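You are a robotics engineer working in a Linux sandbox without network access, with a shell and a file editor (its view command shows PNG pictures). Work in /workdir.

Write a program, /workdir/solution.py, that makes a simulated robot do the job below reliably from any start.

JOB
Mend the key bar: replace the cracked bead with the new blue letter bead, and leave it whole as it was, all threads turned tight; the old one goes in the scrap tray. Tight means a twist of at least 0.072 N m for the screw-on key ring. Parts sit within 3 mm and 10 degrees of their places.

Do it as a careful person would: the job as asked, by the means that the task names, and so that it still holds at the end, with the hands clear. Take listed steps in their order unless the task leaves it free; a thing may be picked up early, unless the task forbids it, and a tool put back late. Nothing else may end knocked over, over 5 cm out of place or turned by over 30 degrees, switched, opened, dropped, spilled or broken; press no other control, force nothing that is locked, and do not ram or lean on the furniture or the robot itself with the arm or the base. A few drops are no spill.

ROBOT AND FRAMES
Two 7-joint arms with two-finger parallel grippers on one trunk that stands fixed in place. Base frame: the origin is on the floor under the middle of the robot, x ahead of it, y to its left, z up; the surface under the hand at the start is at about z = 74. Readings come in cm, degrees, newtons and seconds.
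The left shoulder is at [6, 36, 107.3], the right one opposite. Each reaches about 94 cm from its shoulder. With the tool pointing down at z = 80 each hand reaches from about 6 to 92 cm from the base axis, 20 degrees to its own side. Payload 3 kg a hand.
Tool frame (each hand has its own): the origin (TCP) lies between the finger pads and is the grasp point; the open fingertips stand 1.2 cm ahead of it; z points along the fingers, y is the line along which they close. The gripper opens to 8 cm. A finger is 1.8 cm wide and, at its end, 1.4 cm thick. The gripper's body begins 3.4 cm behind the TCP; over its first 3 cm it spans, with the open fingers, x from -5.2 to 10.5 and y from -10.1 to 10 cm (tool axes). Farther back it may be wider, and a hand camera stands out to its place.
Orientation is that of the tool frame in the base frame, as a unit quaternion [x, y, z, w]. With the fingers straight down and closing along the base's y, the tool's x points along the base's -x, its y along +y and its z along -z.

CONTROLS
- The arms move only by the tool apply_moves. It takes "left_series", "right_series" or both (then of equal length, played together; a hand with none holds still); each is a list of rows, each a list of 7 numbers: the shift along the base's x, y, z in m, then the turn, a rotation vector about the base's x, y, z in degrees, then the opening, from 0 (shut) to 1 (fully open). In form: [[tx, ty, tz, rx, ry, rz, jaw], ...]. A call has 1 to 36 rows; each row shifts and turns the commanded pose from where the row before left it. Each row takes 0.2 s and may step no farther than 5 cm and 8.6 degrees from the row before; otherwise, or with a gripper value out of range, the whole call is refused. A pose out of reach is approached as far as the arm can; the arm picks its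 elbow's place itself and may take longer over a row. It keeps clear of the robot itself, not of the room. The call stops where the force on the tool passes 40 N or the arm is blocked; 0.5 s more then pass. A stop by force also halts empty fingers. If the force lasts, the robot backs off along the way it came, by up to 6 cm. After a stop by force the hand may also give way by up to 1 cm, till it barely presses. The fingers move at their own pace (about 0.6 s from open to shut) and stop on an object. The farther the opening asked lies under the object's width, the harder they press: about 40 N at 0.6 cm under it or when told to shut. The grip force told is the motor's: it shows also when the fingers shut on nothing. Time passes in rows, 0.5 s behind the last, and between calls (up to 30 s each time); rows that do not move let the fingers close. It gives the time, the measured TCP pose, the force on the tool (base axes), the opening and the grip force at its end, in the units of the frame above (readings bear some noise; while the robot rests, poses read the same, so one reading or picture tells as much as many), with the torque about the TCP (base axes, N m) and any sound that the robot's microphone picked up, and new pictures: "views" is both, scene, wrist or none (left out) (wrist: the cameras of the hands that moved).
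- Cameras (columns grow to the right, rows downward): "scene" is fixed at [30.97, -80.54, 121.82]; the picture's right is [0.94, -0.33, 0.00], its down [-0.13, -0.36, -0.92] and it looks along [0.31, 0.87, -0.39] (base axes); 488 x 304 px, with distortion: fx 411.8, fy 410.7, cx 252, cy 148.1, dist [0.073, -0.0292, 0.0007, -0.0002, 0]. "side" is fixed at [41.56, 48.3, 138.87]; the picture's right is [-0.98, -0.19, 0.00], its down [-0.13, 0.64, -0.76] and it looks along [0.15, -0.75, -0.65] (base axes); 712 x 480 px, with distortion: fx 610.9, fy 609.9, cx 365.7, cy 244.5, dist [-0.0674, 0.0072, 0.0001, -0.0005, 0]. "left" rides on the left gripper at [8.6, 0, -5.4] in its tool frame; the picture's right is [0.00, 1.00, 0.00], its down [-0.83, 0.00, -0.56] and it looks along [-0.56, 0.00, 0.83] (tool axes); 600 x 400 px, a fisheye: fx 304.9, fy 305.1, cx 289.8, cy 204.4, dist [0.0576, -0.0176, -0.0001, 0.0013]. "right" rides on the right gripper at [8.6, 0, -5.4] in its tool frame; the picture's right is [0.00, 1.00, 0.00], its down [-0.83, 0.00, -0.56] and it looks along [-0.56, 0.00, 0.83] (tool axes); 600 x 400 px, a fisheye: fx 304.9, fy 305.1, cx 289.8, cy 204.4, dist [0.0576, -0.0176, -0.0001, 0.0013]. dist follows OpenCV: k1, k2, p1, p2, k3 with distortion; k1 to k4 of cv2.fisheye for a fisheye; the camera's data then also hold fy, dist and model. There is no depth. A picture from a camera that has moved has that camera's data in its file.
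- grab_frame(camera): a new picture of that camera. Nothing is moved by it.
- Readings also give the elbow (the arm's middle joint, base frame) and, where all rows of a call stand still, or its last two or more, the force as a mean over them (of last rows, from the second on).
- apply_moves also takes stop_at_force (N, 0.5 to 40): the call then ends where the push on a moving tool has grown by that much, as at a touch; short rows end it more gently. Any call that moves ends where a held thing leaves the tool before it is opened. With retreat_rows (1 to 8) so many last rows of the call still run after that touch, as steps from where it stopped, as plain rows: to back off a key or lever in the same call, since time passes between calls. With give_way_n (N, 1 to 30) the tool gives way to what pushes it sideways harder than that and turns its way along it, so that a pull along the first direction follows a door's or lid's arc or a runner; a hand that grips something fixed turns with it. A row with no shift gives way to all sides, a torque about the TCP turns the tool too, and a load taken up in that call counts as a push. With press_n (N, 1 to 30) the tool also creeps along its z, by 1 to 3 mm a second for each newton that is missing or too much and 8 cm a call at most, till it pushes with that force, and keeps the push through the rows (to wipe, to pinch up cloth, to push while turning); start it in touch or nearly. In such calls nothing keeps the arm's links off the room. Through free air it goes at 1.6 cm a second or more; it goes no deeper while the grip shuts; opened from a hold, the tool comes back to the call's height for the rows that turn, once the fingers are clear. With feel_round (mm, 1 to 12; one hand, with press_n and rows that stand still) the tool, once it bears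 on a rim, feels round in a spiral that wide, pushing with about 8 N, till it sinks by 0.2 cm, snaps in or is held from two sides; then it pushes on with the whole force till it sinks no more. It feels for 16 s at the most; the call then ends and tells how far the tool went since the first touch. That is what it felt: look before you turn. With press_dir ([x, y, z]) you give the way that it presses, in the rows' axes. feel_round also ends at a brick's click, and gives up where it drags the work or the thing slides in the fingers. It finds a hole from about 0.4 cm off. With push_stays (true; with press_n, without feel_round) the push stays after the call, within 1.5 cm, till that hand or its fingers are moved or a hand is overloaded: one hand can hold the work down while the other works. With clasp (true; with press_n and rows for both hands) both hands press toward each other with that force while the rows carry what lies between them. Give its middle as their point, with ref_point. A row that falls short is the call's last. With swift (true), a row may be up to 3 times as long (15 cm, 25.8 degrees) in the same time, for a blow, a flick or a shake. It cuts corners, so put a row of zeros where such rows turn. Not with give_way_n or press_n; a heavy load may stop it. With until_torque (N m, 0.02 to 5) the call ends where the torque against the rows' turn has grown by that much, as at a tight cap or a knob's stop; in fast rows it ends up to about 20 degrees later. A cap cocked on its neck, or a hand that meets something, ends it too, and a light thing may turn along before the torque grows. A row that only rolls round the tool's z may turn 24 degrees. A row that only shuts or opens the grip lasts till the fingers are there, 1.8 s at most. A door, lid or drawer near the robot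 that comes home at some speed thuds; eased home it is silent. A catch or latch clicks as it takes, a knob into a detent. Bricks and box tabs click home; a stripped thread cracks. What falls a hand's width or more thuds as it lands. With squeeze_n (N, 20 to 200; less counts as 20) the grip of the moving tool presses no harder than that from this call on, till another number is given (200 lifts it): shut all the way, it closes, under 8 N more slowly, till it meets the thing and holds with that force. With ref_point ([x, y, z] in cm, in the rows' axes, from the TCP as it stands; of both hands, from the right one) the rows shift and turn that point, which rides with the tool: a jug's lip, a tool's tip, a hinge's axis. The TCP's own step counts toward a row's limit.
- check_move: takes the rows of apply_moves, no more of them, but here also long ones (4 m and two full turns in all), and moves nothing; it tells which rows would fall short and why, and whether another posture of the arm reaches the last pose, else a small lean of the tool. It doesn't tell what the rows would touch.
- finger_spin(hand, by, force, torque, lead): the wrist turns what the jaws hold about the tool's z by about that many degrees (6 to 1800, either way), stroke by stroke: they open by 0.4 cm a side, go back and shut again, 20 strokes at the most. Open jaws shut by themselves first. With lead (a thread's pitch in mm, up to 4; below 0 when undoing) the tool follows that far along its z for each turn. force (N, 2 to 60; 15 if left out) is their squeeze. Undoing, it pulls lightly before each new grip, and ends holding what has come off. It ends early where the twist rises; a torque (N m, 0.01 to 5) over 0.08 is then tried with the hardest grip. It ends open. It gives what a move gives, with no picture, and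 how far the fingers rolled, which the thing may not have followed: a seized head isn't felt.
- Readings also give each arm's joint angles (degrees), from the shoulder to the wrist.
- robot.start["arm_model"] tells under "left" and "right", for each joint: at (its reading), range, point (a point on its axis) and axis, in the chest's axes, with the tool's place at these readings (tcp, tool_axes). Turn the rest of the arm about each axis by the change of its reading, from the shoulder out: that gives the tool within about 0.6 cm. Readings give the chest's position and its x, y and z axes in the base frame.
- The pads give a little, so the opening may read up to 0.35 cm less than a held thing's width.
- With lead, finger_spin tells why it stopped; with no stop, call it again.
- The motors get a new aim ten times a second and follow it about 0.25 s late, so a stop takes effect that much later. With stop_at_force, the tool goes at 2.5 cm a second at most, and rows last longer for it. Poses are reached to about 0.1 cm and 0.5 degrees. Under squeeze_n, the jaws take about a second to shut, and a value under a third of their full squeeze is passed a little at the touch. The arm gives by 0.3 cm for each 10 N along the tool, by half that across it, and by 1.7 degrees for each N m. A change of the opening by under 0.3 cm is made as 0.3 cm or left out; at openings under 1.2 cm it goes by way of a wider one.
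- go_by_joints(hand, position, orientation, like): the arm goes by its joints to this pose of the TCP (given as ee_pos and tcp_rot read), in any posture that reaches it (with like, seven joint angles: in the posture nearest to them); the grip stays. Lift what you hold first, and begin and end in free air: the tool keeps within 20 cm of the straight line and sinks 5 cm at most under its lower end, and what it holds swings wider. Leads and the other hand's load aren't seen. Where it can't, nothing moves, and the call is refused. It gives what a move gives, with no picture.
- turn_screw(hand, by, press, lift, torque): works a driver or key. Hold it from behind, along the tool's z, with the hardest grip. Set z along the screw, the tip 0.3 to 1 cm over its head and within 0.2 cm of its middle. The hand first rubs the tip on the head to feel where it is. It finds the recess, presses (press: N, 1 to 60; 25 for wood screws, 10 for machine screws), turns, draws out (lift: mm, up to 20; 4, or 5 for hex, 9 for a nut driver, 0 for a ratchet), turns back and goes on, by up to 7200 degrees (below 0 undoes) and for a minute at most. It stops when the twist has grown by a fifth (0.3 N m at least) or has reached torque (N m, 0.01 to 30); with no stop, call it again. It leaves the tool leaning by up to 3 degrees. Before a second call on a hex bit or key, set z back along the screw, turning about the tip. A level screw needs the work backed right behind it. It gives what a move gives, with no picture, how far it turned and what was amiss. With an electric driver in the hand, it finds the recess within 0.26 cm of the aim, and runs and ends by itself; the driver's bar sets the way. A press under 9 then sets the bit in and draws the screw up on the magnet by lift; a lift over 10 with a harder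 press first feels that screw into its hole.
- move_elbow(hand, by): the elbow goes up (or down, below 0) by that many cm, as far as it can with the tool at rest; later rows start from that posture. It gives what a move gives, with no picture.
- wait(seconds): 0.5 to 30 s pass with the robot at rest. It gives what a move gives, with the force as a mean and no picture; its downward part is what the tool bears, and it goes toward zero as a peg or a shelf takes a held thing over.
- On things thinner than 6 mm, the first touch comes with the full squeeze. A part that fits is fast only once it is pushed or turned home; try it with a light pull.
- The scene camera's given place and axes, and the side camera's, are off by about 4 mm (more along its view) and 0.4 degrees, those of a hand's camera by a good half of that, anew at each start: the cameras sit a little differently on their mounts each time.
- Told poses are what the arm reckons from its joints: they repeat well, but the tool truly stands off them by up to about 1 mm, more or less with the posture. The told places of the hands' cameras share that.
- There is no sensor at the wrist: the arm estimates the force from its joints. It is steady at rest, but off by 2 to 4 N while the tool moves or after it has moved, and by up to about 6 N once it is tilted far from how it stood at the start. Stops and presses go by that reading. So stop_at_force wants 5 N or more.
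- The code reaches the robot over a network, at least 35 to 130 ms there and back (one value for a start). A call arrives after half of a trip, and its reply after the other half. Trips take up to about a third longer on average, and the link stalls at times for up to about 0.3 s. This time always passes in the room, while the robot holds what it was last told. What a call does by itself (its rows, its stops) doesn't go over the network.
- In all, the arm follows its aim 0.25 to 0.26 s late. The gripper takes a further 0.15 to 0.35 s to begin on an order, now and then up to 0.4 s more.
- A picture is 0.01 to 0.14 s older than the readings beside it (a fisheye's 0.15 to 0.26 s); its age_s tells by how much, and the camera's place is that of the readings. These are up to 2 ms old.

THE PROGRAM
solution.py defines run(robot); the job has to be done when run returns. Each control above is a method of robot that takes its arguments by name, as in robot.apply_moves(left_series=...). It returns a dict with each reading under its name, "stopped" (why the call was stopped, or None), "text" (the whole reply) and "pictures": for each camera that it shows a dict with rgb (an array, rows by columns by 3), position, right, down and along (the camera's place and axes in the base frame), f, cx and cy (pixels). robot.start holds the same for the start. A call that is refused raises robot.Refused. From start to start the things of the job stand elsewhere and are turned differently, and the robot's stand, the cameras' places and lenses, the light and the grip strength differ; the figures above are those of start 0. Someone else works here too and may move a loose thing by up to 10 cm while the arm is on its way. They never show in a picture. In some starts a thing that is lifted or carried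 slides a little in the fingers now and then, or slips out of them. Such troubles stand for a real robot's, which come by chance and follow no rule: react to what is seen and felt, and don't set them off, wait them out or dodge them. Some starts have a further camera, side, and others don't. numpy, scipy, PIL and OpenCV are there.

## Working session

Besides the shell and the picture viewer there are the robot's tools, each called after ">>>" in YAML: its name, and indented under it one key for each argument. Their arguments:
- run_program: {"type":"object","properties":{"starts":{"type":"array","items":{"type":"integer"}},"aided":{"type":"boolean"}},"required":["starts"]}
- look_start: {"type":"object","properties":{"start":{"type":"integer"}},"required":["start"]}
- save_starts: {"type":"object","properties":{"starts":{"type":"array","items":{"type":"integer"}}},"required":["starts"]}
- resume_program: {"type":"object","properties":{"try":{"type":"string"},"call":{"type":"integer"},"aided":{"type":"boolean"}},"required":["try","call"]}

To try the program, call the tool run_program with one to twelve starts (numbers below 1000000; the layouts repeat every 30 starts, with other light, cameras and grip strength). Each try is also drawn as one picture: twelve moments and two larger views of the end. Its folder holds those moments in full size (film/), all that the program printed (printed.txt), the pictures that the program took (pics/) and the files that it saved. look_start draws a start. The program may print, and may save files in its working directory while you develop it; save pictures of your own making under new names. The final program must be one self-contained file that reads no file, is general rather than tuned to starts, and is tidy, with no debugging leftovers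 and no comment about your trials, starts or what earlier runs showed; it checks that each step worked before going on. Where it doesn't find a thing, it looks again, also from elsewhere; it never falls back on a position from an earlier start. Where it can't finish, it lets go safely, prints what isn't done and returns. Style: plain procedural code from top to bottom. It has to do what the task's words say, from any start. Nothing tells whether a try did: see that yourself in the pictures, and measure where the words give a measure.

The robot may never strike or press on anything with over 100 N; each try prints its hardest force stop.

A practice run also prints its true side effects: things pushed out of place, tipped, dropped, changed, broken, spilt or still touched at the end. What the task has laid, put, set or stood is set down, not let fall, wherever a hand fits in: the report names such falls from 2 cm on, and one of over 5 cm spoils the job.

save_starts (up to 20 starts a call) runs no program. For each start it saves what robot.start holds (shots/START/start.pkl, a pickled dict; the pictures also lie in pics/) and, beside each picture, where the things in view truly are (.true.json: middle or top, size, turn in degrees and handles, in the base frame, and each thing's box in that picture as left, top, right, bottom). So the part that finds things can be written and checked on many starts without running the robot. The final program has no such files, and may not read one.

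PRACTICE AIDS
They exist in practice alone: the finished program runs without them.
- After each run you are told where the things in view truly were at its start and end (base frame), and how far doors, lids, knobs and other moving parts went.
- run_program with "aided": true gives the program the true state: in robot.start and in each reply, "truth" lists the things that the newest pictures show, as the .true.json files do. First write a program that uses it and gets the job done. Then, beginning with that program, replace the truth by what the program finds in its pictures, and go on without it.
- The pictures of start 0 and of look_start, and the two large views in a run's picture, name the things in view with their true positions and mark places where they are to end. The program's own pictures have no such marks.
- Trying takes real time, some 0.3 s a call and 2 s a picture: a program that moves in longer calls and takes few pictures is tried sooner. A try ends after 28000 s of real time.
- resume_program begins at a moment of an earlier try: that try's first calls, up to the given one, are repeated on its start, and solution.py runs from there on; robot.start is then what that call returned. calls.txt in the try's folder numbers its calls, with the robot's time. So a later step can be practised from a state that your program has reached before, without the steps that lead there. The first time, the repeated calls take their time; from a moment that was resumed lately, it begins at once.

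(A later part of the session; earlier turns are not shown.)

View /workdir/runs/009_start19/film.png

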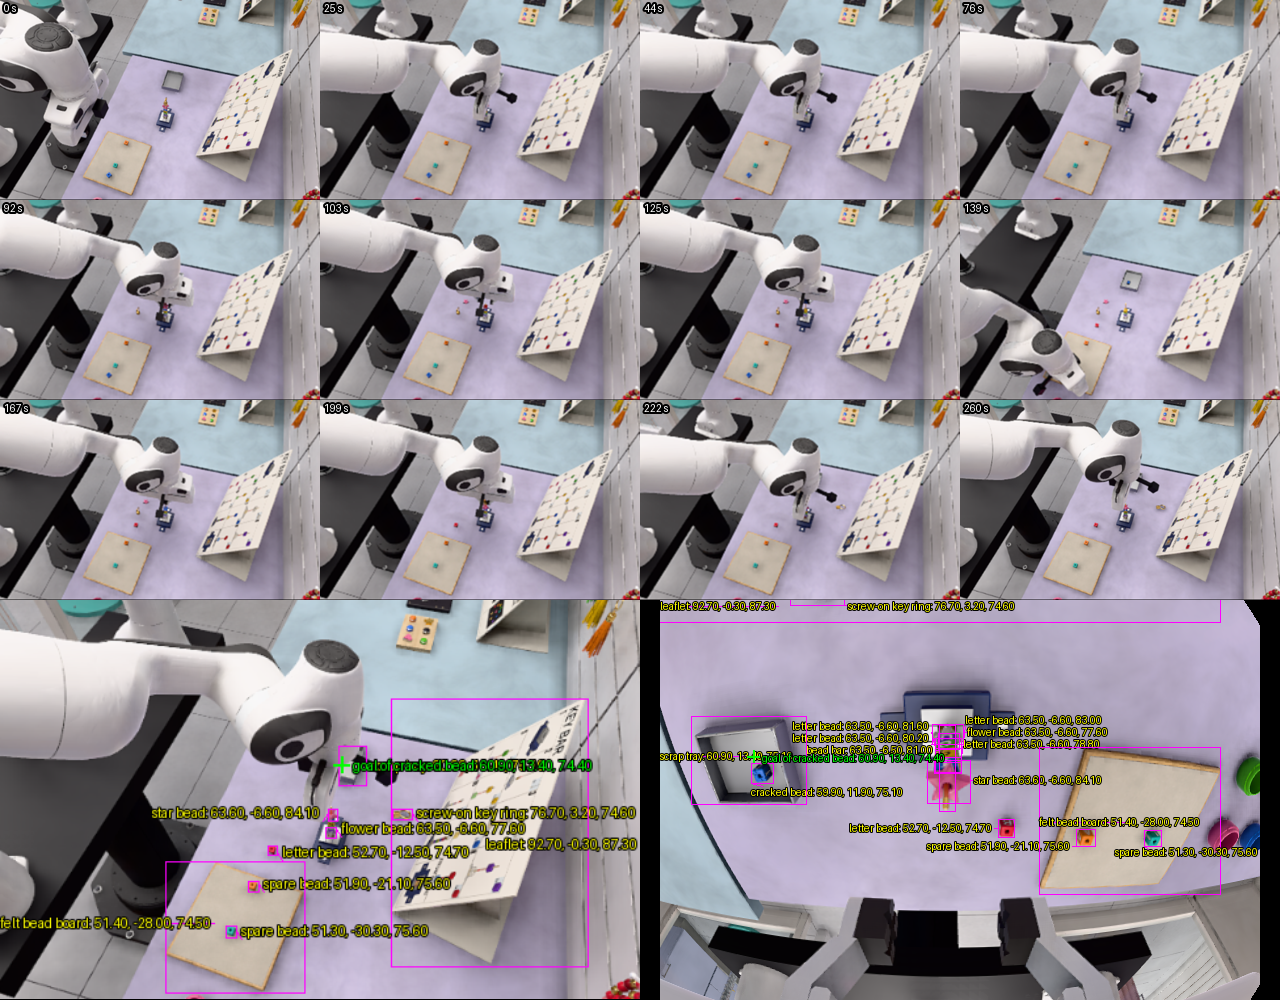

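```bash
cd /workdir && cat > dev/view.py <<'E'
import pickle,sys,numpy as np,cv2
def load(run): return pickle.load(open(f'/workdir/runs/{run}/shots.pkl','rb'))
def mont(ims,cols,out,scale=1):
    ims=[cv2.resize(i,None,fx=scale,fy=scale,interpolation=cv2.INTER_CUBIC if scale>1 else cv2.INTER_AREA) for i in ims]
    h=max(i.shape[0] for i in ims); w=max(i.shape[1] for i in ims); n=-(-len(ims)//cols)
    M=np.zeros((n*h,cols*w,3),np.uint8)
    for k,i in enumerate(ims):
        if i.ndim==2: i=np.dstack([i]*3)
        M[k//cols*h:k//cols*h+i.shape[0],k%cols*w:k%cols*w+i.shape[1]]=i
    cv2.imwrite(out,M[:,:,::-1])
E
python3 - <<'E'
import sys; sys.path.insert(0,'dev')
from view import *
SH=load('009_start19')
d={}
for q in SH: d.setdefault(q['tag'],q)
print(list(d))
mont([d[t]['pic']['rgb'] for t in ('survey','shut','bar0','bar90','parked screw-on key ring','parked star bead')],2,'v/a.png')
E
```

```text
['survey', 'open', 'shut', 'bar0', 'bar90', 'capgrip', 'undone', 'ringup', 'ringup2', 'over screw-on key ring', 'parked screw-on key ring', 'rod star bead', 'grip star bead', 'lifted star bead', 'over star bead', 'parked star bead', 'rod letter bead', 'grip letter bead', 'lifted letter bead', 'over letter bead', 'parked letter bead', 'rod cracked bead', 'grip cracked bead', 'lifted cracked bead', 'over cracked bead', 'parked cracked bead', 'look new', 'look2 new', 'regrip letter bead', 'aim letter bead', 'enter letter bead', 'seated letter bead', 'left letter bead', 'look letter bead', 'look star bead', 'regrip star bead', 'aim star bead', 'enter star bead', 'seated star bead', 'left star bead', 'look screw-on key ring', 'regrip screw-on key ring', 'aim screw-on key ring', 'enter screw-on key ring', 'on', 'spin', 'end']
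```

View /workdir/v/a.png

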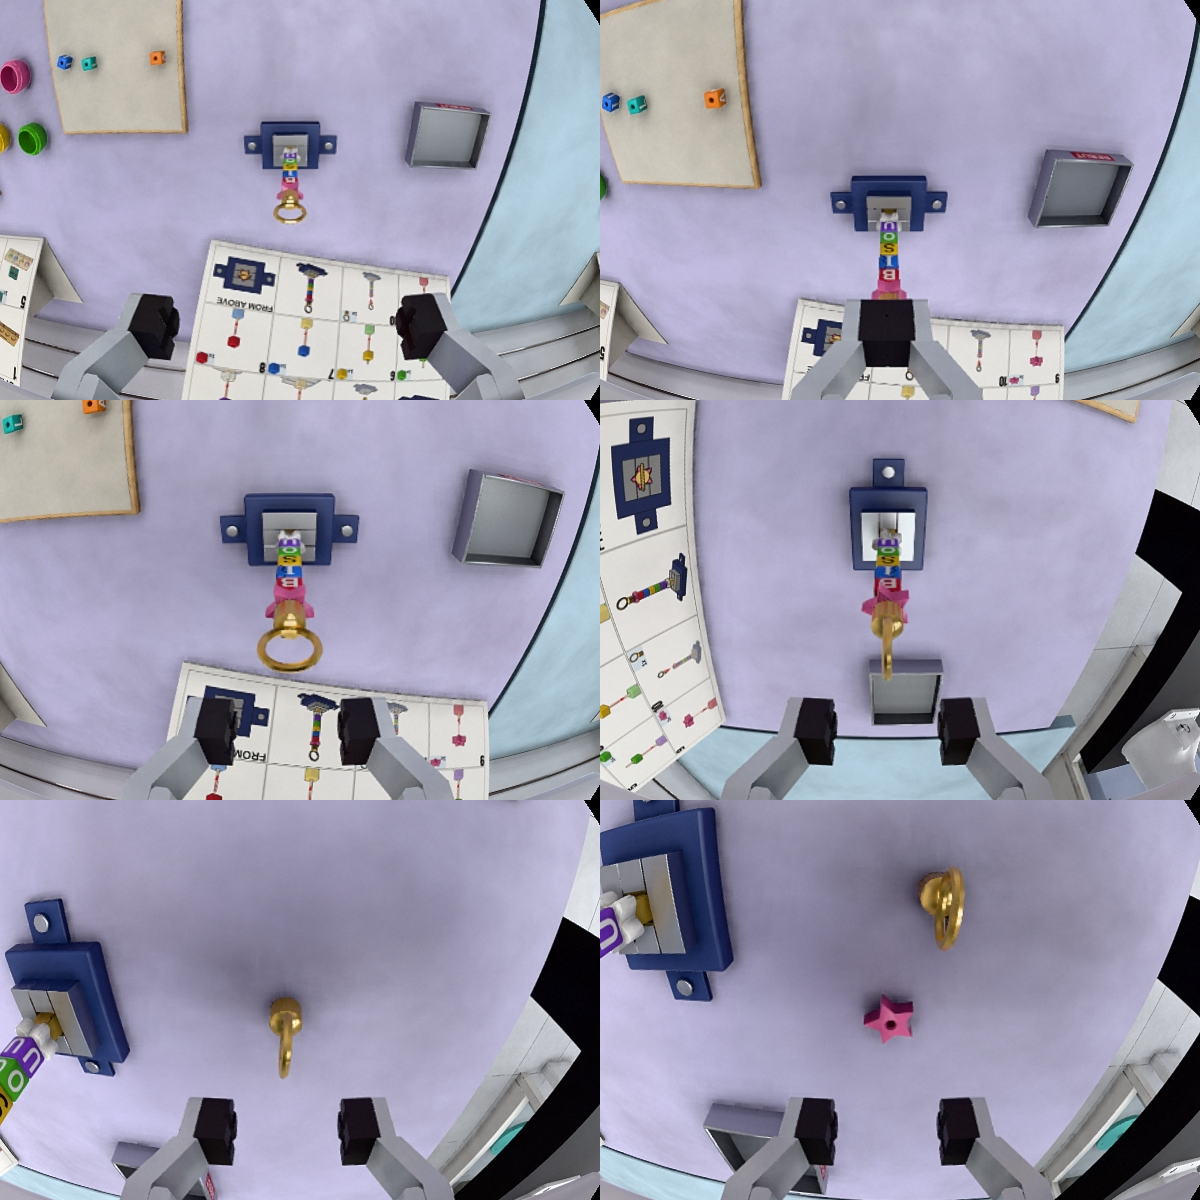

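```bash
cd /workdir && python3 - <<'E'
import sys; sys.path.insert(0,'dev')
from view import *
SH=load('009_start26')
d={}
for q in SH: d.setdefault(q['tag'],q)
T=['capgrip','ringup','rod star bead','grip star bead','lifted star bead','rod letter bead','lifted letter bead','rod cracked bead','lifted cracked bead','aim letter bead','aim star bead','aim screw-on key ring','regrip letter bead','regrip star bead','regrip screw-on key ring']
mont([d[t]['pic']['rgb'][200:370,225:355] for t in T],5,'v/a.png',2)
E
```

```text
(no output)
```

View /workdir/v/a.png

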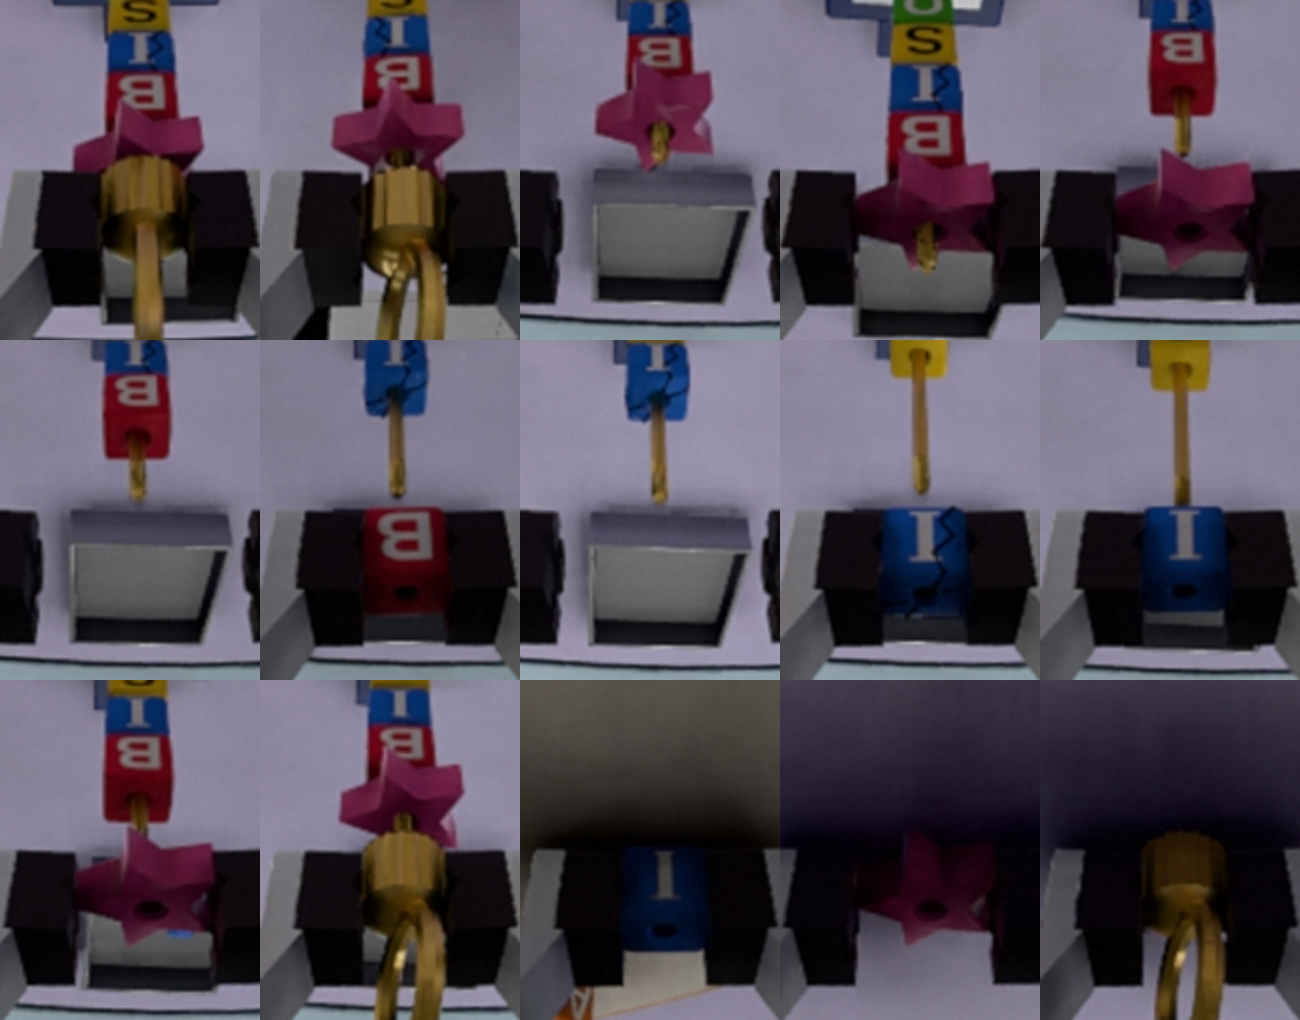

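```bash
cd /workdir && cat > dev/cam.py <<'E'
import numpy as np,cv2,math
def project(pic,P):
    q=(np.asarray(P,float)-pic['position'])@np.array([pic['right'],pic['down'],pic['along']]).T
    r=np.hypot(q[...,0],q[...,1])+1e-9; t=np.arctan2(r,q[...,2]); k=pic['dist']
    d=t*(1+k[0]*t**2+k[1]*t**4+k[2]*t**6+k[3]*t**8)/r
    return np.stack([pic['f']*d*q[...,0]+pic['cx'],pic['fy']*d*q[...,1]+pic['cy']],-1)
E
python3 - <<'E'
import sys; sys.path.insert(0,'dev')
from view import *; from cam import *
import glob
print({k:v for k,v in load('009_start19')[0]['pic'].items() if k!='rgb'})
for s in (2,32,5,35,7,37,19,25,26,15):
    SH=load(f'009_start{s}'); d={}
    for q in SH: d.setdefault(q['tag'],q)
    o=f'{s}: '
    for t in ('survey','bar90','parked star bead'):
        im=d[t]['pic']['rgb']; m=np.median(im[20:280,200:400].reshape(-1,3),0); o+=f'{m} '
    im=d['survey']['pic']['rgb'].astype(float); p=im[30:90,230:350]; o+=' noise %.1f'%np.std(p-cv2.GaussianBlur(p,(0,0),2))
    print(o,d['survey']['pic']['cx'],d['survey']['pic']['cy'],d['survey']['pic']['dist'])
for s in range(0,30):
    S=pickle.load(open(f'shots/{s}/start.pkl','rb'))
    o=f'{s}: '
    for c in ('right','left'):
        im=S['pictures'][c]['rgb'].reshape(-1,3).astype(float)
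        l=im[(im[:,2]>im[:,1]*1.04)&(im[:,0]>im[:,1]*0.93)&(im.min(1)>70)&(im.min(1)>0.7*im.max(1))]
        m=np.median(l,0); o+=f'{m} {m[0]/m[1]:.2f} {m[2]/m[1]:.2f} n{len(l)//1000}k | '
    if s%2==0: print(o)
E
```

```text
{'position': array([ 48.97,  -6.43, 109.4 ]), 'right': array([-1.2e-03,  1.0e+00, -7.0e-04]), 'down': array([0.8282, 0.0014, 0.5606]), 'along': array([ 5.606e-01,  1.000e-04, -8.282e-01]), 'f': 304.9, 'cx': 289.8, 'cy': 204.4, 'fy': 305.1, 'dist': array([ 0.0576, -0.0176, -0.0001,  0.0013]), 'model': 'fisheye', 'age_s': 0.208}
2: [206. 205. 244.] [201. 200. 238.] [150. 146. 179.]  noise 1.5 289.8 204.4 [ 0.0576 -0.0176 -0.0001  0.0013]
32: [130. 130. 157.] [119. 120. 144.] [ 86.  84. 108.]  noise 1.8 289.8 204.4 [ 0.0576 -0.0176 -0.0001  0.0013]
5: [161. 159. 189.] [153. 150. 181.] [122. 119. 146.]  noise 1.8 289.8 204.4 [ 0.0576 -0.0176 -0.0001  0.0013]
35: [149. 150. 184.] [153. 154. 189.] [116. 116. 147.]  noise 1.6 289.8 204.4 [ 0.0576 -0.0176 -0.0001  0.0013]
7: [143. 131. 145.] [134. 122. 136.] [ 99.  88. 103.]  noise 3.7 289.8 204.4 [ 0.0576 -0.0176 -0.0001  0.0013]
37: [197. 181. 198.] [187. 171. 187.] [146. 131. 148.]  noise 2.9 289.8 204.4 [ 0.0576 -0.0176 -0.0001  0.0013]
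19: [178. 174. 204.] [167. 163. 190.] [133. 127. 152.]  noise 1.0 289.8 204.4 [ 0.0576 -0.0176 -0.0001  0.0013]
25: [170. 156. 167.] [161. 147. 156.] [129. 115. 128.]  noise 2.1 289.8 204.4 [ 0.0576 -0.0176 -0.0001  0.0013]
26: [145. 138. 160.] [131. 125. 145.] [ 91.  84. 101.]  noise 0.9 289.8 204.4 [ 0.0576 -0.0176 -0.0001  0.0013]
15: [173. 166. 183.] [161. 155. 171.] [133. 126. 141.]  noise 1.8 289.8 204.4 [ 0.0576 -0.0176 -0.0001  0.0013]
0: [131. 126. 143.] 1.04 1.13 n121k | [137. 137. 159.] 1.00 1.16 n71k | 
2: [206. 206. 244.] 1.00 1.18 n149k | [202. 189. 213.] 1.07 1.13 n69k | 
4: [171. 166. 187.] 1.03 1.13 n110k | [158. 151. 170.] 1.05 1.13 n59k | 
6: [175. 166. 192.] 1.05 1.16 n112k | [173. 176. 206.] 0.98 1.17 n110k | 
8: [168. 168. 202.] 1.00 1.20 n153k | [142. 145. 160.] 0.98 1.10 n96k | 
10: [152. 150. 181.] 1.01 1.21 n144k | [185. 185. 214.] 1.00 1.16 n104k | 
12: [192. 184. 211.] 1.04 1.15 n113k | [210. 208. 241.] 1.01 1.16 n70k | 
14: [163. 156. 180.] 1.04 1.15 n114k | [149. 144. 169.] 1.03 1.17 n101k | 
16: [184. 183. 214.] 1.01 1.17 n133k | [192. 187. 215.] 1.03 1.15 n78k | 
18: [183. 177. 207.] 1.03 1.17 n116k | [194. 188. 220.] 1.03 1.17 n88k | 
20: [141. 140. 166.] 1.01 1.19 n134k | [145. 146. 173.] 0.99 1.18 n123k | 
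22: [154. 151. 175.] 1.02 1.16 n114k | [143. 140. 160.] 1.02 1.14 n78k | 
24: [158. 157. 185.] 1.01 1.18 n139k | [157. 148. 173.] 1.06 1.17 n99k | 
26: [136. 130. 151.] 1.05 1.16 n116k | [173. 165. 192.] 1.05 1.16 n98k | 
28: [200. 197. 232.] 1.02 1.18 n142k | [174. 173. 204.] 1.01 1.18 n101k | 
```

```bash
cd /workdir && python3 - <<'E'
import sys; sys.path.insert(0,'dev')
from view import *; from cam import *
ims=[]
for s in (2,32,7,25,26):
    SH=load(f'009_start{s}'); d={}
    for q in SH: d.setdefault(q['tag'],q)
    g=np.array([170,165,192])/np.median(d['survey']['pic']['rgb'][20:280,200:400].reshape(-1,3),0)
    for t in ('parked screw-on key ring','parked star bead','parked letter bead','look2 new','parked cracked bead','bar0','bar90'):
        im=np.clip(d[t]['pic']['rgb']*g,0,255).astype(np.uint8)
        ims.append(im[185:285,255:325] if t[:3]!='bar' else im[130:280,237:342][::3//2,::3//2][:150])
        if t[:3]=='bar': ims[-1]=cv2.resize(ims[-1],(70,100),interpolation=cv2.INTER_AREA)
mont(ims,7,'v/a.png',2.4)
E
```

```text
(no output)
```

View /workdir/v/a.png

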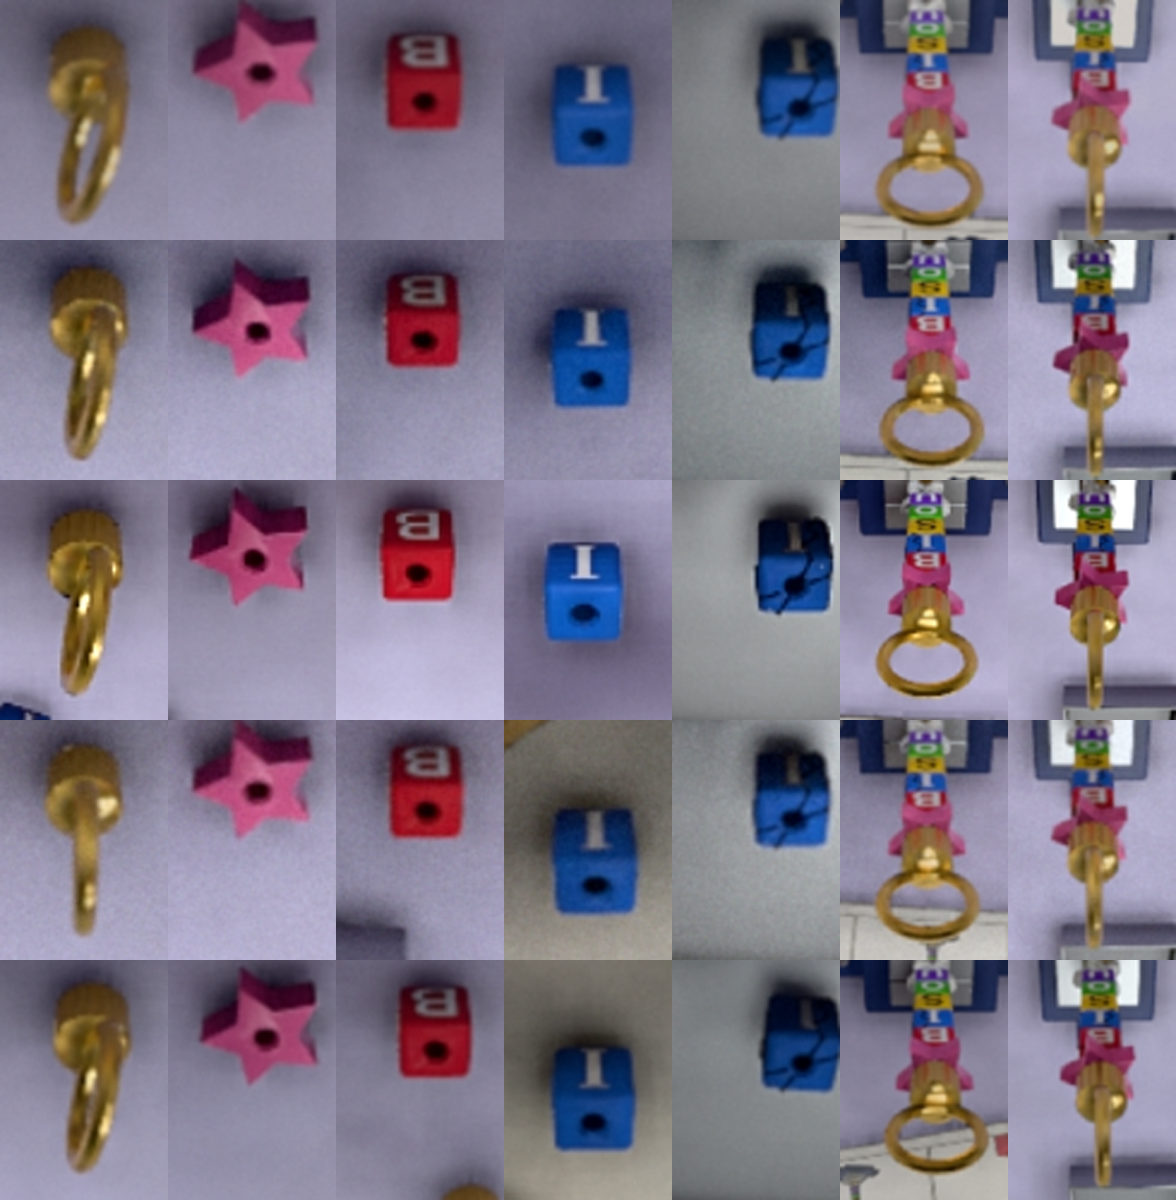

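```bash
cd /workdir && python3 - <<'E'
import sys; sys.path.insert(0,'dev')
from view import *; from cam import *
import collections
acc=collections.defaultdict(list)
def hsv(im): return cv2.cvtColor(im.astype(np.float32),cv2.COLOR_RGB2HSV)
for s in (2,32,5,35,7,37,19,25,26,15):
    SH=load(f'009_start{s}'); d={}
    for q in SH: d.setdefault(q['tag'],q)
    g=1/np.median(d['survey']['pic']['rgb'][20:280,200:400].reshape(-1,3),0)
    def add(name,tag,box,smin=.3):
        if tag not in d: return
        H=hsv(d[tag]['pic']['rgb']*g)[box[1]:box[3],box[0]:box[2]].reshape(-1,3)
        acc[name].append(H[(H[:,1]>smin)&(H[:,2]>.06)])
    add('ring','parked screw-on key ring',(265,195,315,280))
    add('star','parked star bead',(260,185,320,245))
    add('red','parked letter bead',(265,185,315,245))
    add('blue','look2 new',(275,215,305,250))
    add('h_ring','over screw-on key ring',(275,275,305,310))
    add('h_star','over star bead',(270,290,305,320))
    add('h_red','over letter bead',(275,290,303,330))
    add('h_blue','over cracked bead',(275,290,303,330))
    add('shadow','over star bead',(200,200,400,260),0)
    add('table','survey',(200,20,400,100),0)
    q=d['survey']; H=hsv(q['pic']['rgb']*g)
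    def at(name,P,r=1):
        for p in np.atleast_2d(P):
            u,v=project(q['pic'],p).round().astype(int)
            if 5<u<595 and 5<v<280: acc[name].append(H[v-r:v+r+1,u-r:u+r+1].reshape(-1,3))
    B=np.array([t for t in q['truth'] if t['name']=='cracked bead'][0]['centre'])
    at('navy',[[B[0]+a,B[1]+b,75.3] for a in(-2,0,2) for b in(-3.3,3.3)])
    for t in q['truth']:
        if t['name']=='spare bead':
            u,v=project(q['pic'],t['centre']).round().astype(int)
            if 8<u<590 and 8<v<280:
                h=H[v-5:v+6,u-5:u+6].reshape(-1,3); h=h[h[:,1]>.5]; acc['teal' if np.median(h[:,0])>90 else 'orange'].append(h)
        if t['name']=='felt bead board': at('felt',np.array(t['centre'])+[[3,3,.4],[-3,3,.4],[3,-3,.4]],2)
        if t['name']=='scrap tray' and 'top' in t: at('trayfloor',np.array([*t['top'][:2],74.4])+[[1,1,0],[1,-1,0]],3)
for k,v in acc.items():
    a=np.concatenate(v); h=a[:,0].copy()
    if k[-3:] in('red','tar'): h=(h+180)%360-180
    print(f'{k:10s}',len(a),'H',np.percentile(h,[3,25,50,75,97]).round(),'S',np.percentile(a[:,1],[3,25,50,75,97]).round(2),'V',np.percentile(a[:,2],[3,50,97]).round(2))
E
```

```text
ring       15909 H [33. 38. 41. 44. 48.] S [0.34 0.55 0.64 0.71 0.85] V [0.41 0.66 1.17]
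star       14387 H [-41. -28. -19. -17. -13.] S [0.34 0.52 0.57 0.74 0.95] V [0.27 0.89 1.16]
red        10647 H [-18.  -8.  -6.  -4.   5.] S [0.33 0.67 0.84 0.9  1.  ] V [0.27 0.81 1.11]
blue       8052 H [206. 210. 211. 213. 220.] S [0.35 0.79 0.88 0.93 1.  ] V [0.27 0.68 1.01]
h_ring     9064 H [ 24.  38.  39. 262. 301.] S [0.32 0.53 0.7  0.79 1.  ] V [0.09 0.3  0.58]
h_star     10091 H [-46. -30. -27. -25. -18.] S [0.45 0.82 0.88 0.93 1.  ] V [0.14 0.39 0.53]
h_red      8006 H [-20.  -9.  -6.  -3.   7.] S [0.35 0.77 0.95 0.98 1.  ] V [0.13 0.39 0.56]
h_blue     8876 H [210. 212. 215. 219. 229.] S [0.44 0.91 0.96 1.   1.  ] V [0.1  0.25 0.41]
shadow     120000 H [ 37. 257. 271. 285. 308.] S [0.04 0.07 0.1  0.17 0.62] V [0.32 0.5  0.66]
table      159238 H [ 27.  98. 188. 240. 325.] S [0.   0.01 0.01 0.01 0.18] V [0.9  1.02 1.11]
navy       540 H [216. 219. 221. 224. 239.] S [0.03 0.38 0.5  0.57 0.73] V [0.37 0.5  0.74]
trayfloor  980 H [ 86.  91.  94. 100. 107.] S [0.09 0.1  0.11 0.11 0.12] V [0.73 0.86 0.99]
orange     1036 H [23. 28. 29. 30. 31.] S [0.55 0.74 0.81 0.88 1.  ] V [0.69 1.16 1.38]
felt       750 H [56. 58. 60. 61. 64.] S [0.19 0.2  0.2  0.21 0.22] V [0.96 1.05 1.13]
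teal       827 H [157. 164. 166. 167. 169.] S [0.53 0.71 0.79 0.87 1.  ] V [0.44 0.87 1.1 ]
```

```bash
cd /workdir && python3 - <<'E'
import sys; sys.path.insert(0,'dev')
from view import *; from cam import *
ims=[]
for s in (2,32,7):
    SH=load(f'009_start{s}'); d={}
    for q in SH: d.setdefault(q['tag'],q)
    for t in ('open','parked letter bead'):
        im=d[t]['pic']['rgb']; im=(255*(im/255.)**0.6).astype(np.uint8)
        ims.append(im[275:385,110:470] if t=='open' else im[275:385,190:390])
mont(ims,2,'v/a.png',1.9)
E
```

```text
(no output)
```

View /workdir/v/a.png

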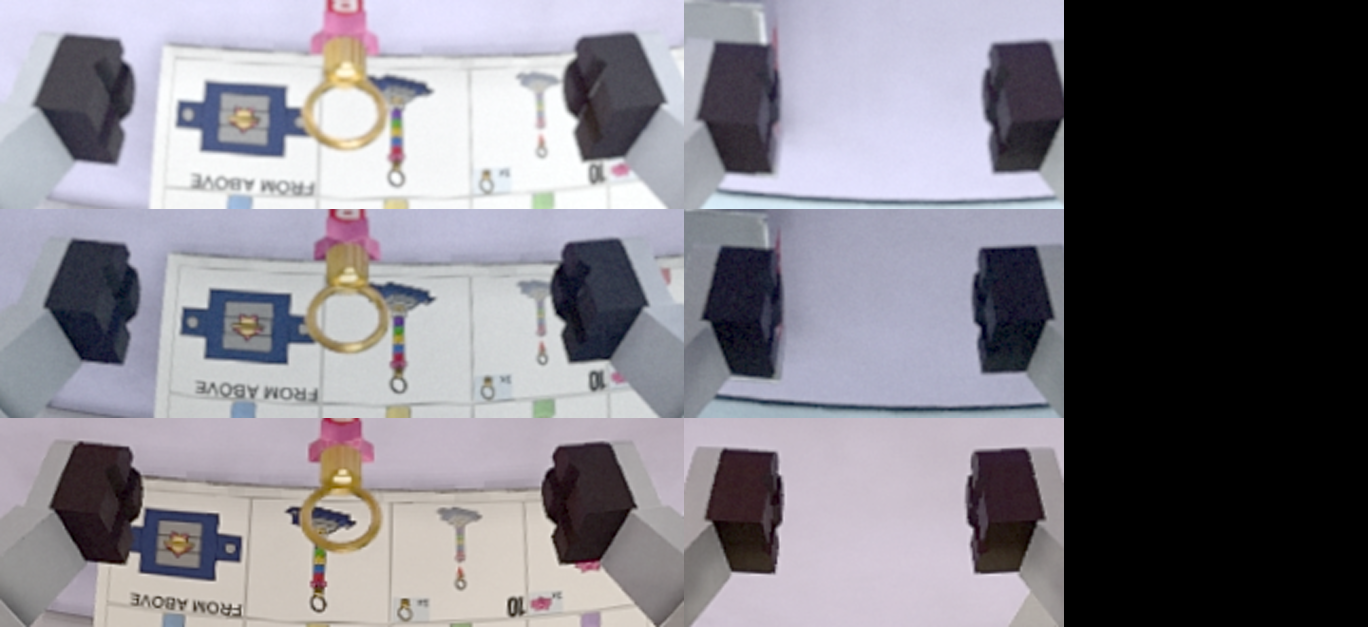

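```bash
cd /workdir
cat > dev/vis.py <<'E'
import numpy as np,cv2,math
from scipy.optimize import least_squares
from cam import project
def ray(pic,uv):
    x=(np.asarray(uv,float)-[pic['cx'],pic['cy']])/[pic['f'],pic['fy']]
    d=np.linalg.norm(x,axis=-1)+1e-9; t=d.copy(); k=pic['dist']
    for _ in range(6): t=d/(1+k[0]*t**2+k[1]*t**4+k[2]*t**6+k[3]*t**8)
    q=np.concatenate([x*(np.sin(t)/d)[...,None],np.cos(t)[...,None]],-1)
    return q@np.array([pic['right'],pic['down'],pic['along']])
def on_plane(pic,uv,z):
    r=ray(pic,uv); return pic['position']+r*((z-pic['position'][2])/r[...,2])[...,None]
def pads(ims):
    """ims white balanced"""
    g=cv2.GaussianBlur(np.max([i.mean(2) for i in ims],0).astype(np.float32),(0,0),.8)
    out=[]
    for u in (157,423):
        w=g[275:380,u-45:u+45]
        lo=np.percentile(w,8); hi=np.percentile(w,65)
        m=cv2.morphologyEx((w<.6*lo+.4*hi).astype(np.uint8),cv2.MORPH_OPEN,np.ones((5,5),np.uint8))
        n,l,st,c=cv2.connectedComponentsWithStats(m); k=1+np.argmax(st[1:,4])
        out.append([c[k][0]+u-45,c[k][1]+275,st[k,4]])
    return np.array(out)
E
python3 - <<'E'
import sys; sys.path.insert(0,'dev')
from view import *; from vis import *
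np.set_printoptions(precision=2,suppress=True,linewidth=200)
for s in (2,32,5,35,7,37,19,25,26,15):
    SH=load(f'009_start{s}'); d={}
    for q in SH: d.setdefault(q['tag'],q)
    g=1/np.median(d['survey']['pic']['rgb'][20:280,200:400].reshape(-1,3),0)
    ims=[d[t]['pic']['rgb']*g for t in('survey','open')]
    a=pads(ims); o=f"{s} {a.ravel()} gap {d['open']['r']['right_finger_gap']} | {(pads(ims[:1])-a)[:,:2].ravel()} {(pads(ims[1:])-a)[:,:2].ravel()}"
    if s<30:
        S=pickle.load(open(f'shots/{s}/start.pkl','rb')); o+=f" {(pads(ims+[S['pictures']['right']['rgb']*g])-a)[:,:2].ravel()}"
    print(o)
E
```

```text
2 [ 155.8   325.94 2608.    431.38  324.87 2681.  ] gap 8.0 | [ 0.05  0.07 -0.33 -0.05] [-0.   -0.05 -0.16 -0.34] [-0.    0.    0.01 -0.1 ]
32 [ 159.6   322.51 2399.    423.53  322.11 2473.  ] gap 8.0 | [0.   0.06 0.47 1.16] [ 0.03  0.07 -0.15 -0.32]
5 [ 156.14  317.75 2428.    422.55  317.69 2489.  ] gap 8.0 | [ 0.4   0.97 -0.09 -0.09] [ 0.59  0.03 -0.21 -0.12] [-0.15  0.01  0.19  0.18]
35 [ 169.56  308.79 2088.    418.56  308.58 2184.  ] gap 7.99 | [ 0.23  0.86 -0.24 -0.19] [ 0.45  0.23 -0.28 -0.15]
7 [ 161.63  318.46 2289.    418.26  318.53 2334.  ] gap 8.0 | [-0.03  0.14  0.26  0.43] [ 4.6   3.5  -0.15  0.05] [0.03 0.01 0.15 0.16]
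37 [ 158.92  321.92 2313.    420.07  321.18 2362.  ] gap 8.0 | [-0.08  0.15  0.06  0.02] [ 0.51  0.1  -0.26 -0.23]
19 [ 155.06  325.59 2450.    419.31  325.38 2478.  ] gap 8.0 | [ 0.09  0.06 -0.28  0.14] [ 0.01  0.02 -0.07 -0.14] [0.01 0.04 0.02 0.01]
25 [ 159.28  319.29 2439.    424.04  317.26 2412.  ] gap 8.0 | [ 0.66  0.55 -0.03  0.08] [ 0.05 -0.11 -0.01 -0.02] [ 0.   -0.01  0.27  0.12]
26 [ 164.6   313.51 2390.    427.04  311.87 2418.  ] gap 8.0 | [ 0.06 -0.08 -0.02  0.04] [ 0.86  0.11  0.07 -0.13] [-0.03  0.01  0.23 -0.08]
15 [ 160.95  320.38 2584.    433.7   319.52 2663.  ] gap 8.01 | [ 0.07 -0.09 -0.16  0.13] [ 0.72 -0.01 -0.25 -0.4 ] [0.01 0.05 0.54 0.49]
```

```bash
cd /workdir && cat >> dev/vis.py <<'E'
HUE={'ring':(43,16,.36),'star':(336,20,.38),'red':(356,15,.45),'blue':(212,12,.5)}
def colour_mask(img,kind):
    h,w,s=HUE[kind]; q=cv2.cvtColor(np.maximum(img,1e-3).astype(np.float32),cv2.COLOR_RGB2HSV)
    return ((abs((q[...,0]-h+180)%360-180)<w)&(q[...,1]>s)&(q[...,2]>.07)).astype(np.uint8)
def circ(n,r,ph=0):
    a=np.arange(n)*2*np.pi/n+ph; return np.stack([r*np.cos(a),r*np.sin(a)],1)
def prism(xy,z0,z1): return np.array([[x,y,z] for x,y in xy for z in(z0,z1)])
def shapes(cr=.72,ch=1.2,rz=2.7,rr=1.22,rw=.18,sr=1.25,sh=.9,ce=.7,rd=.06):
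    cube=np.array([np.array([x,y,z])*(ce-rd*(1-np.eye(3)[k]))+[0,0,.7] for x in(-1,1) for y in(-1,1) for z in(-1,1) for k in range(3)])
    tor=np.array([[(rr+a)*c,b,rz+(rr+a)*s] for c,s in circ(28,1) for a,b in circ(8,rw)])
    return {'ring':np.vstack([prism(circ(20,cr),0,ch),tor]),'star':prism(circ(5,sr),0,sh),'red':cube,'blue':cube}
SHAPE=shapes()
DIRS=circ(24,1)
def placed(kind,q):
    c,s=math.cos(math.radians(q[3])),math.sin(math.radians(q[3]))
    return SHAPE[kind]@np.array([[c,s,0],[-s,c,0],[0,0,1]])+q[:3]
def outline(pic,kind,q):
    uv=project(pic,placed(kind,q)); c=uv.mean(0); size=np.ptp(uv,axis=0).max()
    lo=np.maximum(c-size*1.2,0).astype(int); hi=np.minimum(c+size*1.2,[600,400]).astype(int)
    if (hi-lo<8).any(): return None
    crop=cv2.resize(cv2.GaussianBlur(pic['img'][lo[1]:hi[1],lo[0]:hi[0]],(0,0),.6),None,fx=3,fy=3,interpolation=cv2.INTER_CUBIC)
    m=cv2.morphologyEx(colour_mask(crop,kind),cv2.MORPH_OPEN,np.ones((5,5),np.uint8))
    n,l,st,ce=cv2.connectedComponentsWithStats(cv2.dilate(m,np.ones((9,9),np.uint8)))
    if n<2: return None
    k=1+np.argmax(st[1:,4]/(1+(np.linalg.norm(ce[1:]/3+lo-c,axis=1)/size*2)**2))
    p=(np.argwhere((l==k)&(m>0))[:,::-1]-1)/3+lo
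    return (p@DIRS.T).max(0)
def resid(views,kind,q):
    P=placed(kind,q)
    return np.concatenate([(project(p,P)@DIRS.T).max(0)-s for p,s in views])
def fit(views,kind,q,free=(0,1,3),yaws=(0,)):
    q=np.array(q,float); free=list(free); best=None
    def f(x):
        r=q.copy(); r[free]=x; return resid(views,kind,r)
    for y in yaws:
        x0=(q+[0,0,0,y])[free]
        s=least_squares(f,x0,loss='soft_l1',f_scale=.7,x_scale=np.array([.1,.1,.1,5])[free],diff_step=None)
        if best is None or s.cost<best.cost: best=s
    q[free]=best.x
    return q,float(np.sqrt(np.mean(best.fun**2)))
CAM=dict(position=np.array([8.6,0,-5.4]),right=np.array([0,1.,0]),down=np.array([-.8285,0,-.56]),along=np.array([-.56,0,.8285]),f=304.9,fy=305.1,cx=289.8,cy=204.4,dist=np.array([0.0576,-0.0176,-0.0001,0.0013]))
def mount(pd,ref):
    P=np.array([[ref[0],-ref[1],ref[2]],[ref[0],ref[1],ref[2]]]); A=np.array([CAM['right'],CAM['down'],CAM['along']])
    return least_squares(lambda o:(project({**CAM,'position':CAM['position']+o@A},P)-pd[:,:2]).ravel(),[0,0,0.]).x
def fixed(pic,off,g):
    return {**pic,'position':pic['position']+off@np.array([pic['right'],pic['down'],pic['along']]),'img':(pic['rgb']*g).astype(np.float32)}
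E
cat > dev/t1.py <<'E'
import sys; sys.path.insert(0,'dev')
from view import *; from vis import *; import vis
np.set_printoptions(precision=2,suppress=True,linewidth=200)
D={}
for s in (2,32,5,35,7,37,19,25,26,15):
    SH=load(f'009_start{s}'); d={}
    for q in SH: d.setdefault(q['tag'],q)
    g=1/np.median(d['survey']['pic']['rgb'][20:280,200:400].reshape(-1,3),0)
    pd=pads([d[t]['pic']['rgb']*g for t in('survey','open')])
    items=[]
    def T(tag,name,near):
        c=[t for t in d[tag]['truth'] if t['name']==name and 'centre' in t]
        t=min(c,key=lambda t:np.linalg.norm(np.array(t['centre'])-near)); return np.array([*t['centre'][:2],t['foot_top_z'][0],t['yaw']])
    def item(kind,name,tags):
        tags=[t for t in tags if t in d]
        q=T(tags[0],name,np.array(d[tags[0]]['r']['right_ee_pos'])-[0,0,5.5])
        if kind=='star': q[3]+=90
        V=[]
        for t in tags:
            p=fixed(d[t]['pic'],np.zeros(3),g); o=outline(p,kind,q); del p['img'],p['rgb']
            if o is not None: V.append((p,o))
        items.append((kind,tags,q,V))
    item('ring','screw-on key ring',['bar0','bar90','survey'])
    item('ring','screw-on key ring',['parked screw-on key ring','parked star bead'])
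    item('star','star bead',['parked star bead'])
    item('red','letter bead',['parked letter bead'])
    item('blue','letter bead',['look2 new','look new'])
    D[s]=(pd,items)
pickle.dump(D,open('dev/t1.pkl','wb'))
ref=[.3,4.35,.3]
for s,(pd,items) in D.items():
    off=mount(pd,ref); print(s,'off',off)
    for kind,tags,q,V in items:
        V=[({**p,'position':p['position']+off@np.array([p['right'],p['down'],p['along']])},o) for p,o in V]
        print('   ',kind,*[f"{fit([v],kind,q)[0]-q} {fit([v],kind,q)[1]:.2f}" for v in V]) if s in(2,35,7) else 0
E
python3 dev/t1.py
```

```text
2 off [-0.13 -0.13  0.74]
    ring [  0.12   0.02   0.   -13.41] 2.79 [0.08 0.01 0.   5.4 ] 2.86 [ 0.27  0.03  0.   15.95] 2.47
    ring [ 0.14 -0.1   0.    6.09] 2.41 [0.14 0.05 0.   4.91] 2.71
    star [-0.01 -0.09  0.    0.98] 2.41
    red [ 0.02 -0.01  0.    0.27] 1.98
    blue [ 0.05 -0.07  0.   -0.26] 2.32 [ 0.12 -0.07  0.   -3.97] 2.08
32 off [-0.06 -0.2   0.28]
5 off [ 0.02 -0.01  0.35]
35 off [-0.16  0.04 -0.42]
    ring [-0.07  0.04  0.   14.62] 3.47 [ 0.02 -0.06  0.    0.65] 3.33 [ 0.07  0.08  0.   11.6 ] 1.96
    ring [-0.01 -0.14  0.    5.69] 2.38 [0.02 0.02 0.   4.8 ] 2.93
    star [-0.05 -0.08  0.    0.06] 2.23
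    red [ 0.01 -0.03  0.    0.33] 2.14
    blue [-0.07 -0.03  0.    0.17] 2.17 [-0.04 -0.01  0.    1.04] 1.88
7 off [-0.01 -0.18 -0.03]
    ring [-0.12  0.13  0.   13.41] 3.00 [-0.05 -0.04  0.    2.89] 2.87 [0.   0.12 0.   9.16] 1.64
    ring [-0.   -0.13  0.    4.48] 2.02 [  0.93   1.75   0.   -61.7 ] 31.10
    star [-0.15 -0.02  0.    0.46] 1.47
    red [-0.   -0.06  0.    0.07] 1.51
    blue [-0.1  -0.01  0.    0.01] 1.86 [-0.17 -0.05  0.   -1.98] 1.76
37 off [ 0.01 -0.22  0.17]
19 off [ 0.09 -0.3   0.32]
25 off [-0.07 -0.05  0.29]
26 off [-0.22  0.1   0.16]
15 off [-0.27  0.    0.6 ]
```

```bash
cd /workdir && cat > dev/t2.py <<'E'
import sys; sys.path.insert(0,'dev')
from view import *; from vis import *; import vis
np.set_printoptions(precision=2,suppress=True,linewidth=200)
D=pickle.load(open('dev/t1.pkl','rb'))
pd,items=D[35]; off=mount(pd,[.3,4.35,.3])
for kind,tags,q,V in items:
    V=[({**p,'position':p['position']+off@np.array([p['right'],p['down'],p['along']])},o) for p,o in V]
    r=fit(V[:1],kind,q)[0]; print(kind,resid(V[:1],kind,r).round(1))
SH=load('009_start35'); d={}
for q in SH: d.setdefault(q['tag'],q)
ims=[]
for kind,tags,q,V in items:
    p,o=V[0]; p={**p,'position':p['position']+off@np.array([p['right'],p['down'],p['along']])}
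    r=fit([(p,o)],kind,q)[0]; uv=project(p,placed(kind,r)); c=uv.mean(0).astype(int)-45
    im=cv2.resize(d[tags[0]]['pic']['rgb'][c[1]:c[1]+90,c[0]:c[0]+90],None,fx=3,fy=3,interpolation=cv2.INTER_CUBIC)
    cv2.polylines(im,[cv2.convexHull(((uv-c)*3+1).round().astype(np.int32))],True,(0,255,0),1); ims.append(im)
mont(ims,5,'v/a.png')
E
python3 dev/t2.py
```

```text
ring [ 1.   0.2  0.3  0.5  1.4  3.3  5.9  7.3  7.5  7.4  5.8  4.   1.6 -0.8  1.6  1.7  2.2  1.7  1.1  0.7  1.1  1.3  1.   1.6]
ring [0.1 0.7 2.8 4.  4.4 4.3 4.5 3.8 3.  2.8 2.1 0.4 0.3 0.9 1.1 1.4 1.2 1.4 1.8 1.4 1.2 1.3 1.  0.6]
star [0.9 2.  2.8 3.5 3.6 3.5 4.  4.  3.7 2.9 1.9 1.1 0.2 0.6 0.8 1.1 1.2 1.3 1.3 0.7 1.3 1.  0.6 0.2]
red [0.6 1.9 2.6 3.  3.2 3.1 2.4 3.1 3.  2.9 2.4 1.4 0.3 1.7 2.2 2.2 2.4 2.5 0.5 0.8 1.  1.1 1.2 1.1]
blue [0.4 2.2 2.8 2.9 3.  2.8 1.9 2.6 2.9 3.  2.6 1.9 0.2 1.6 2.2 2.6 2.7 2.6 0.  1.  1.3 1.5 1.4 0.9]
```

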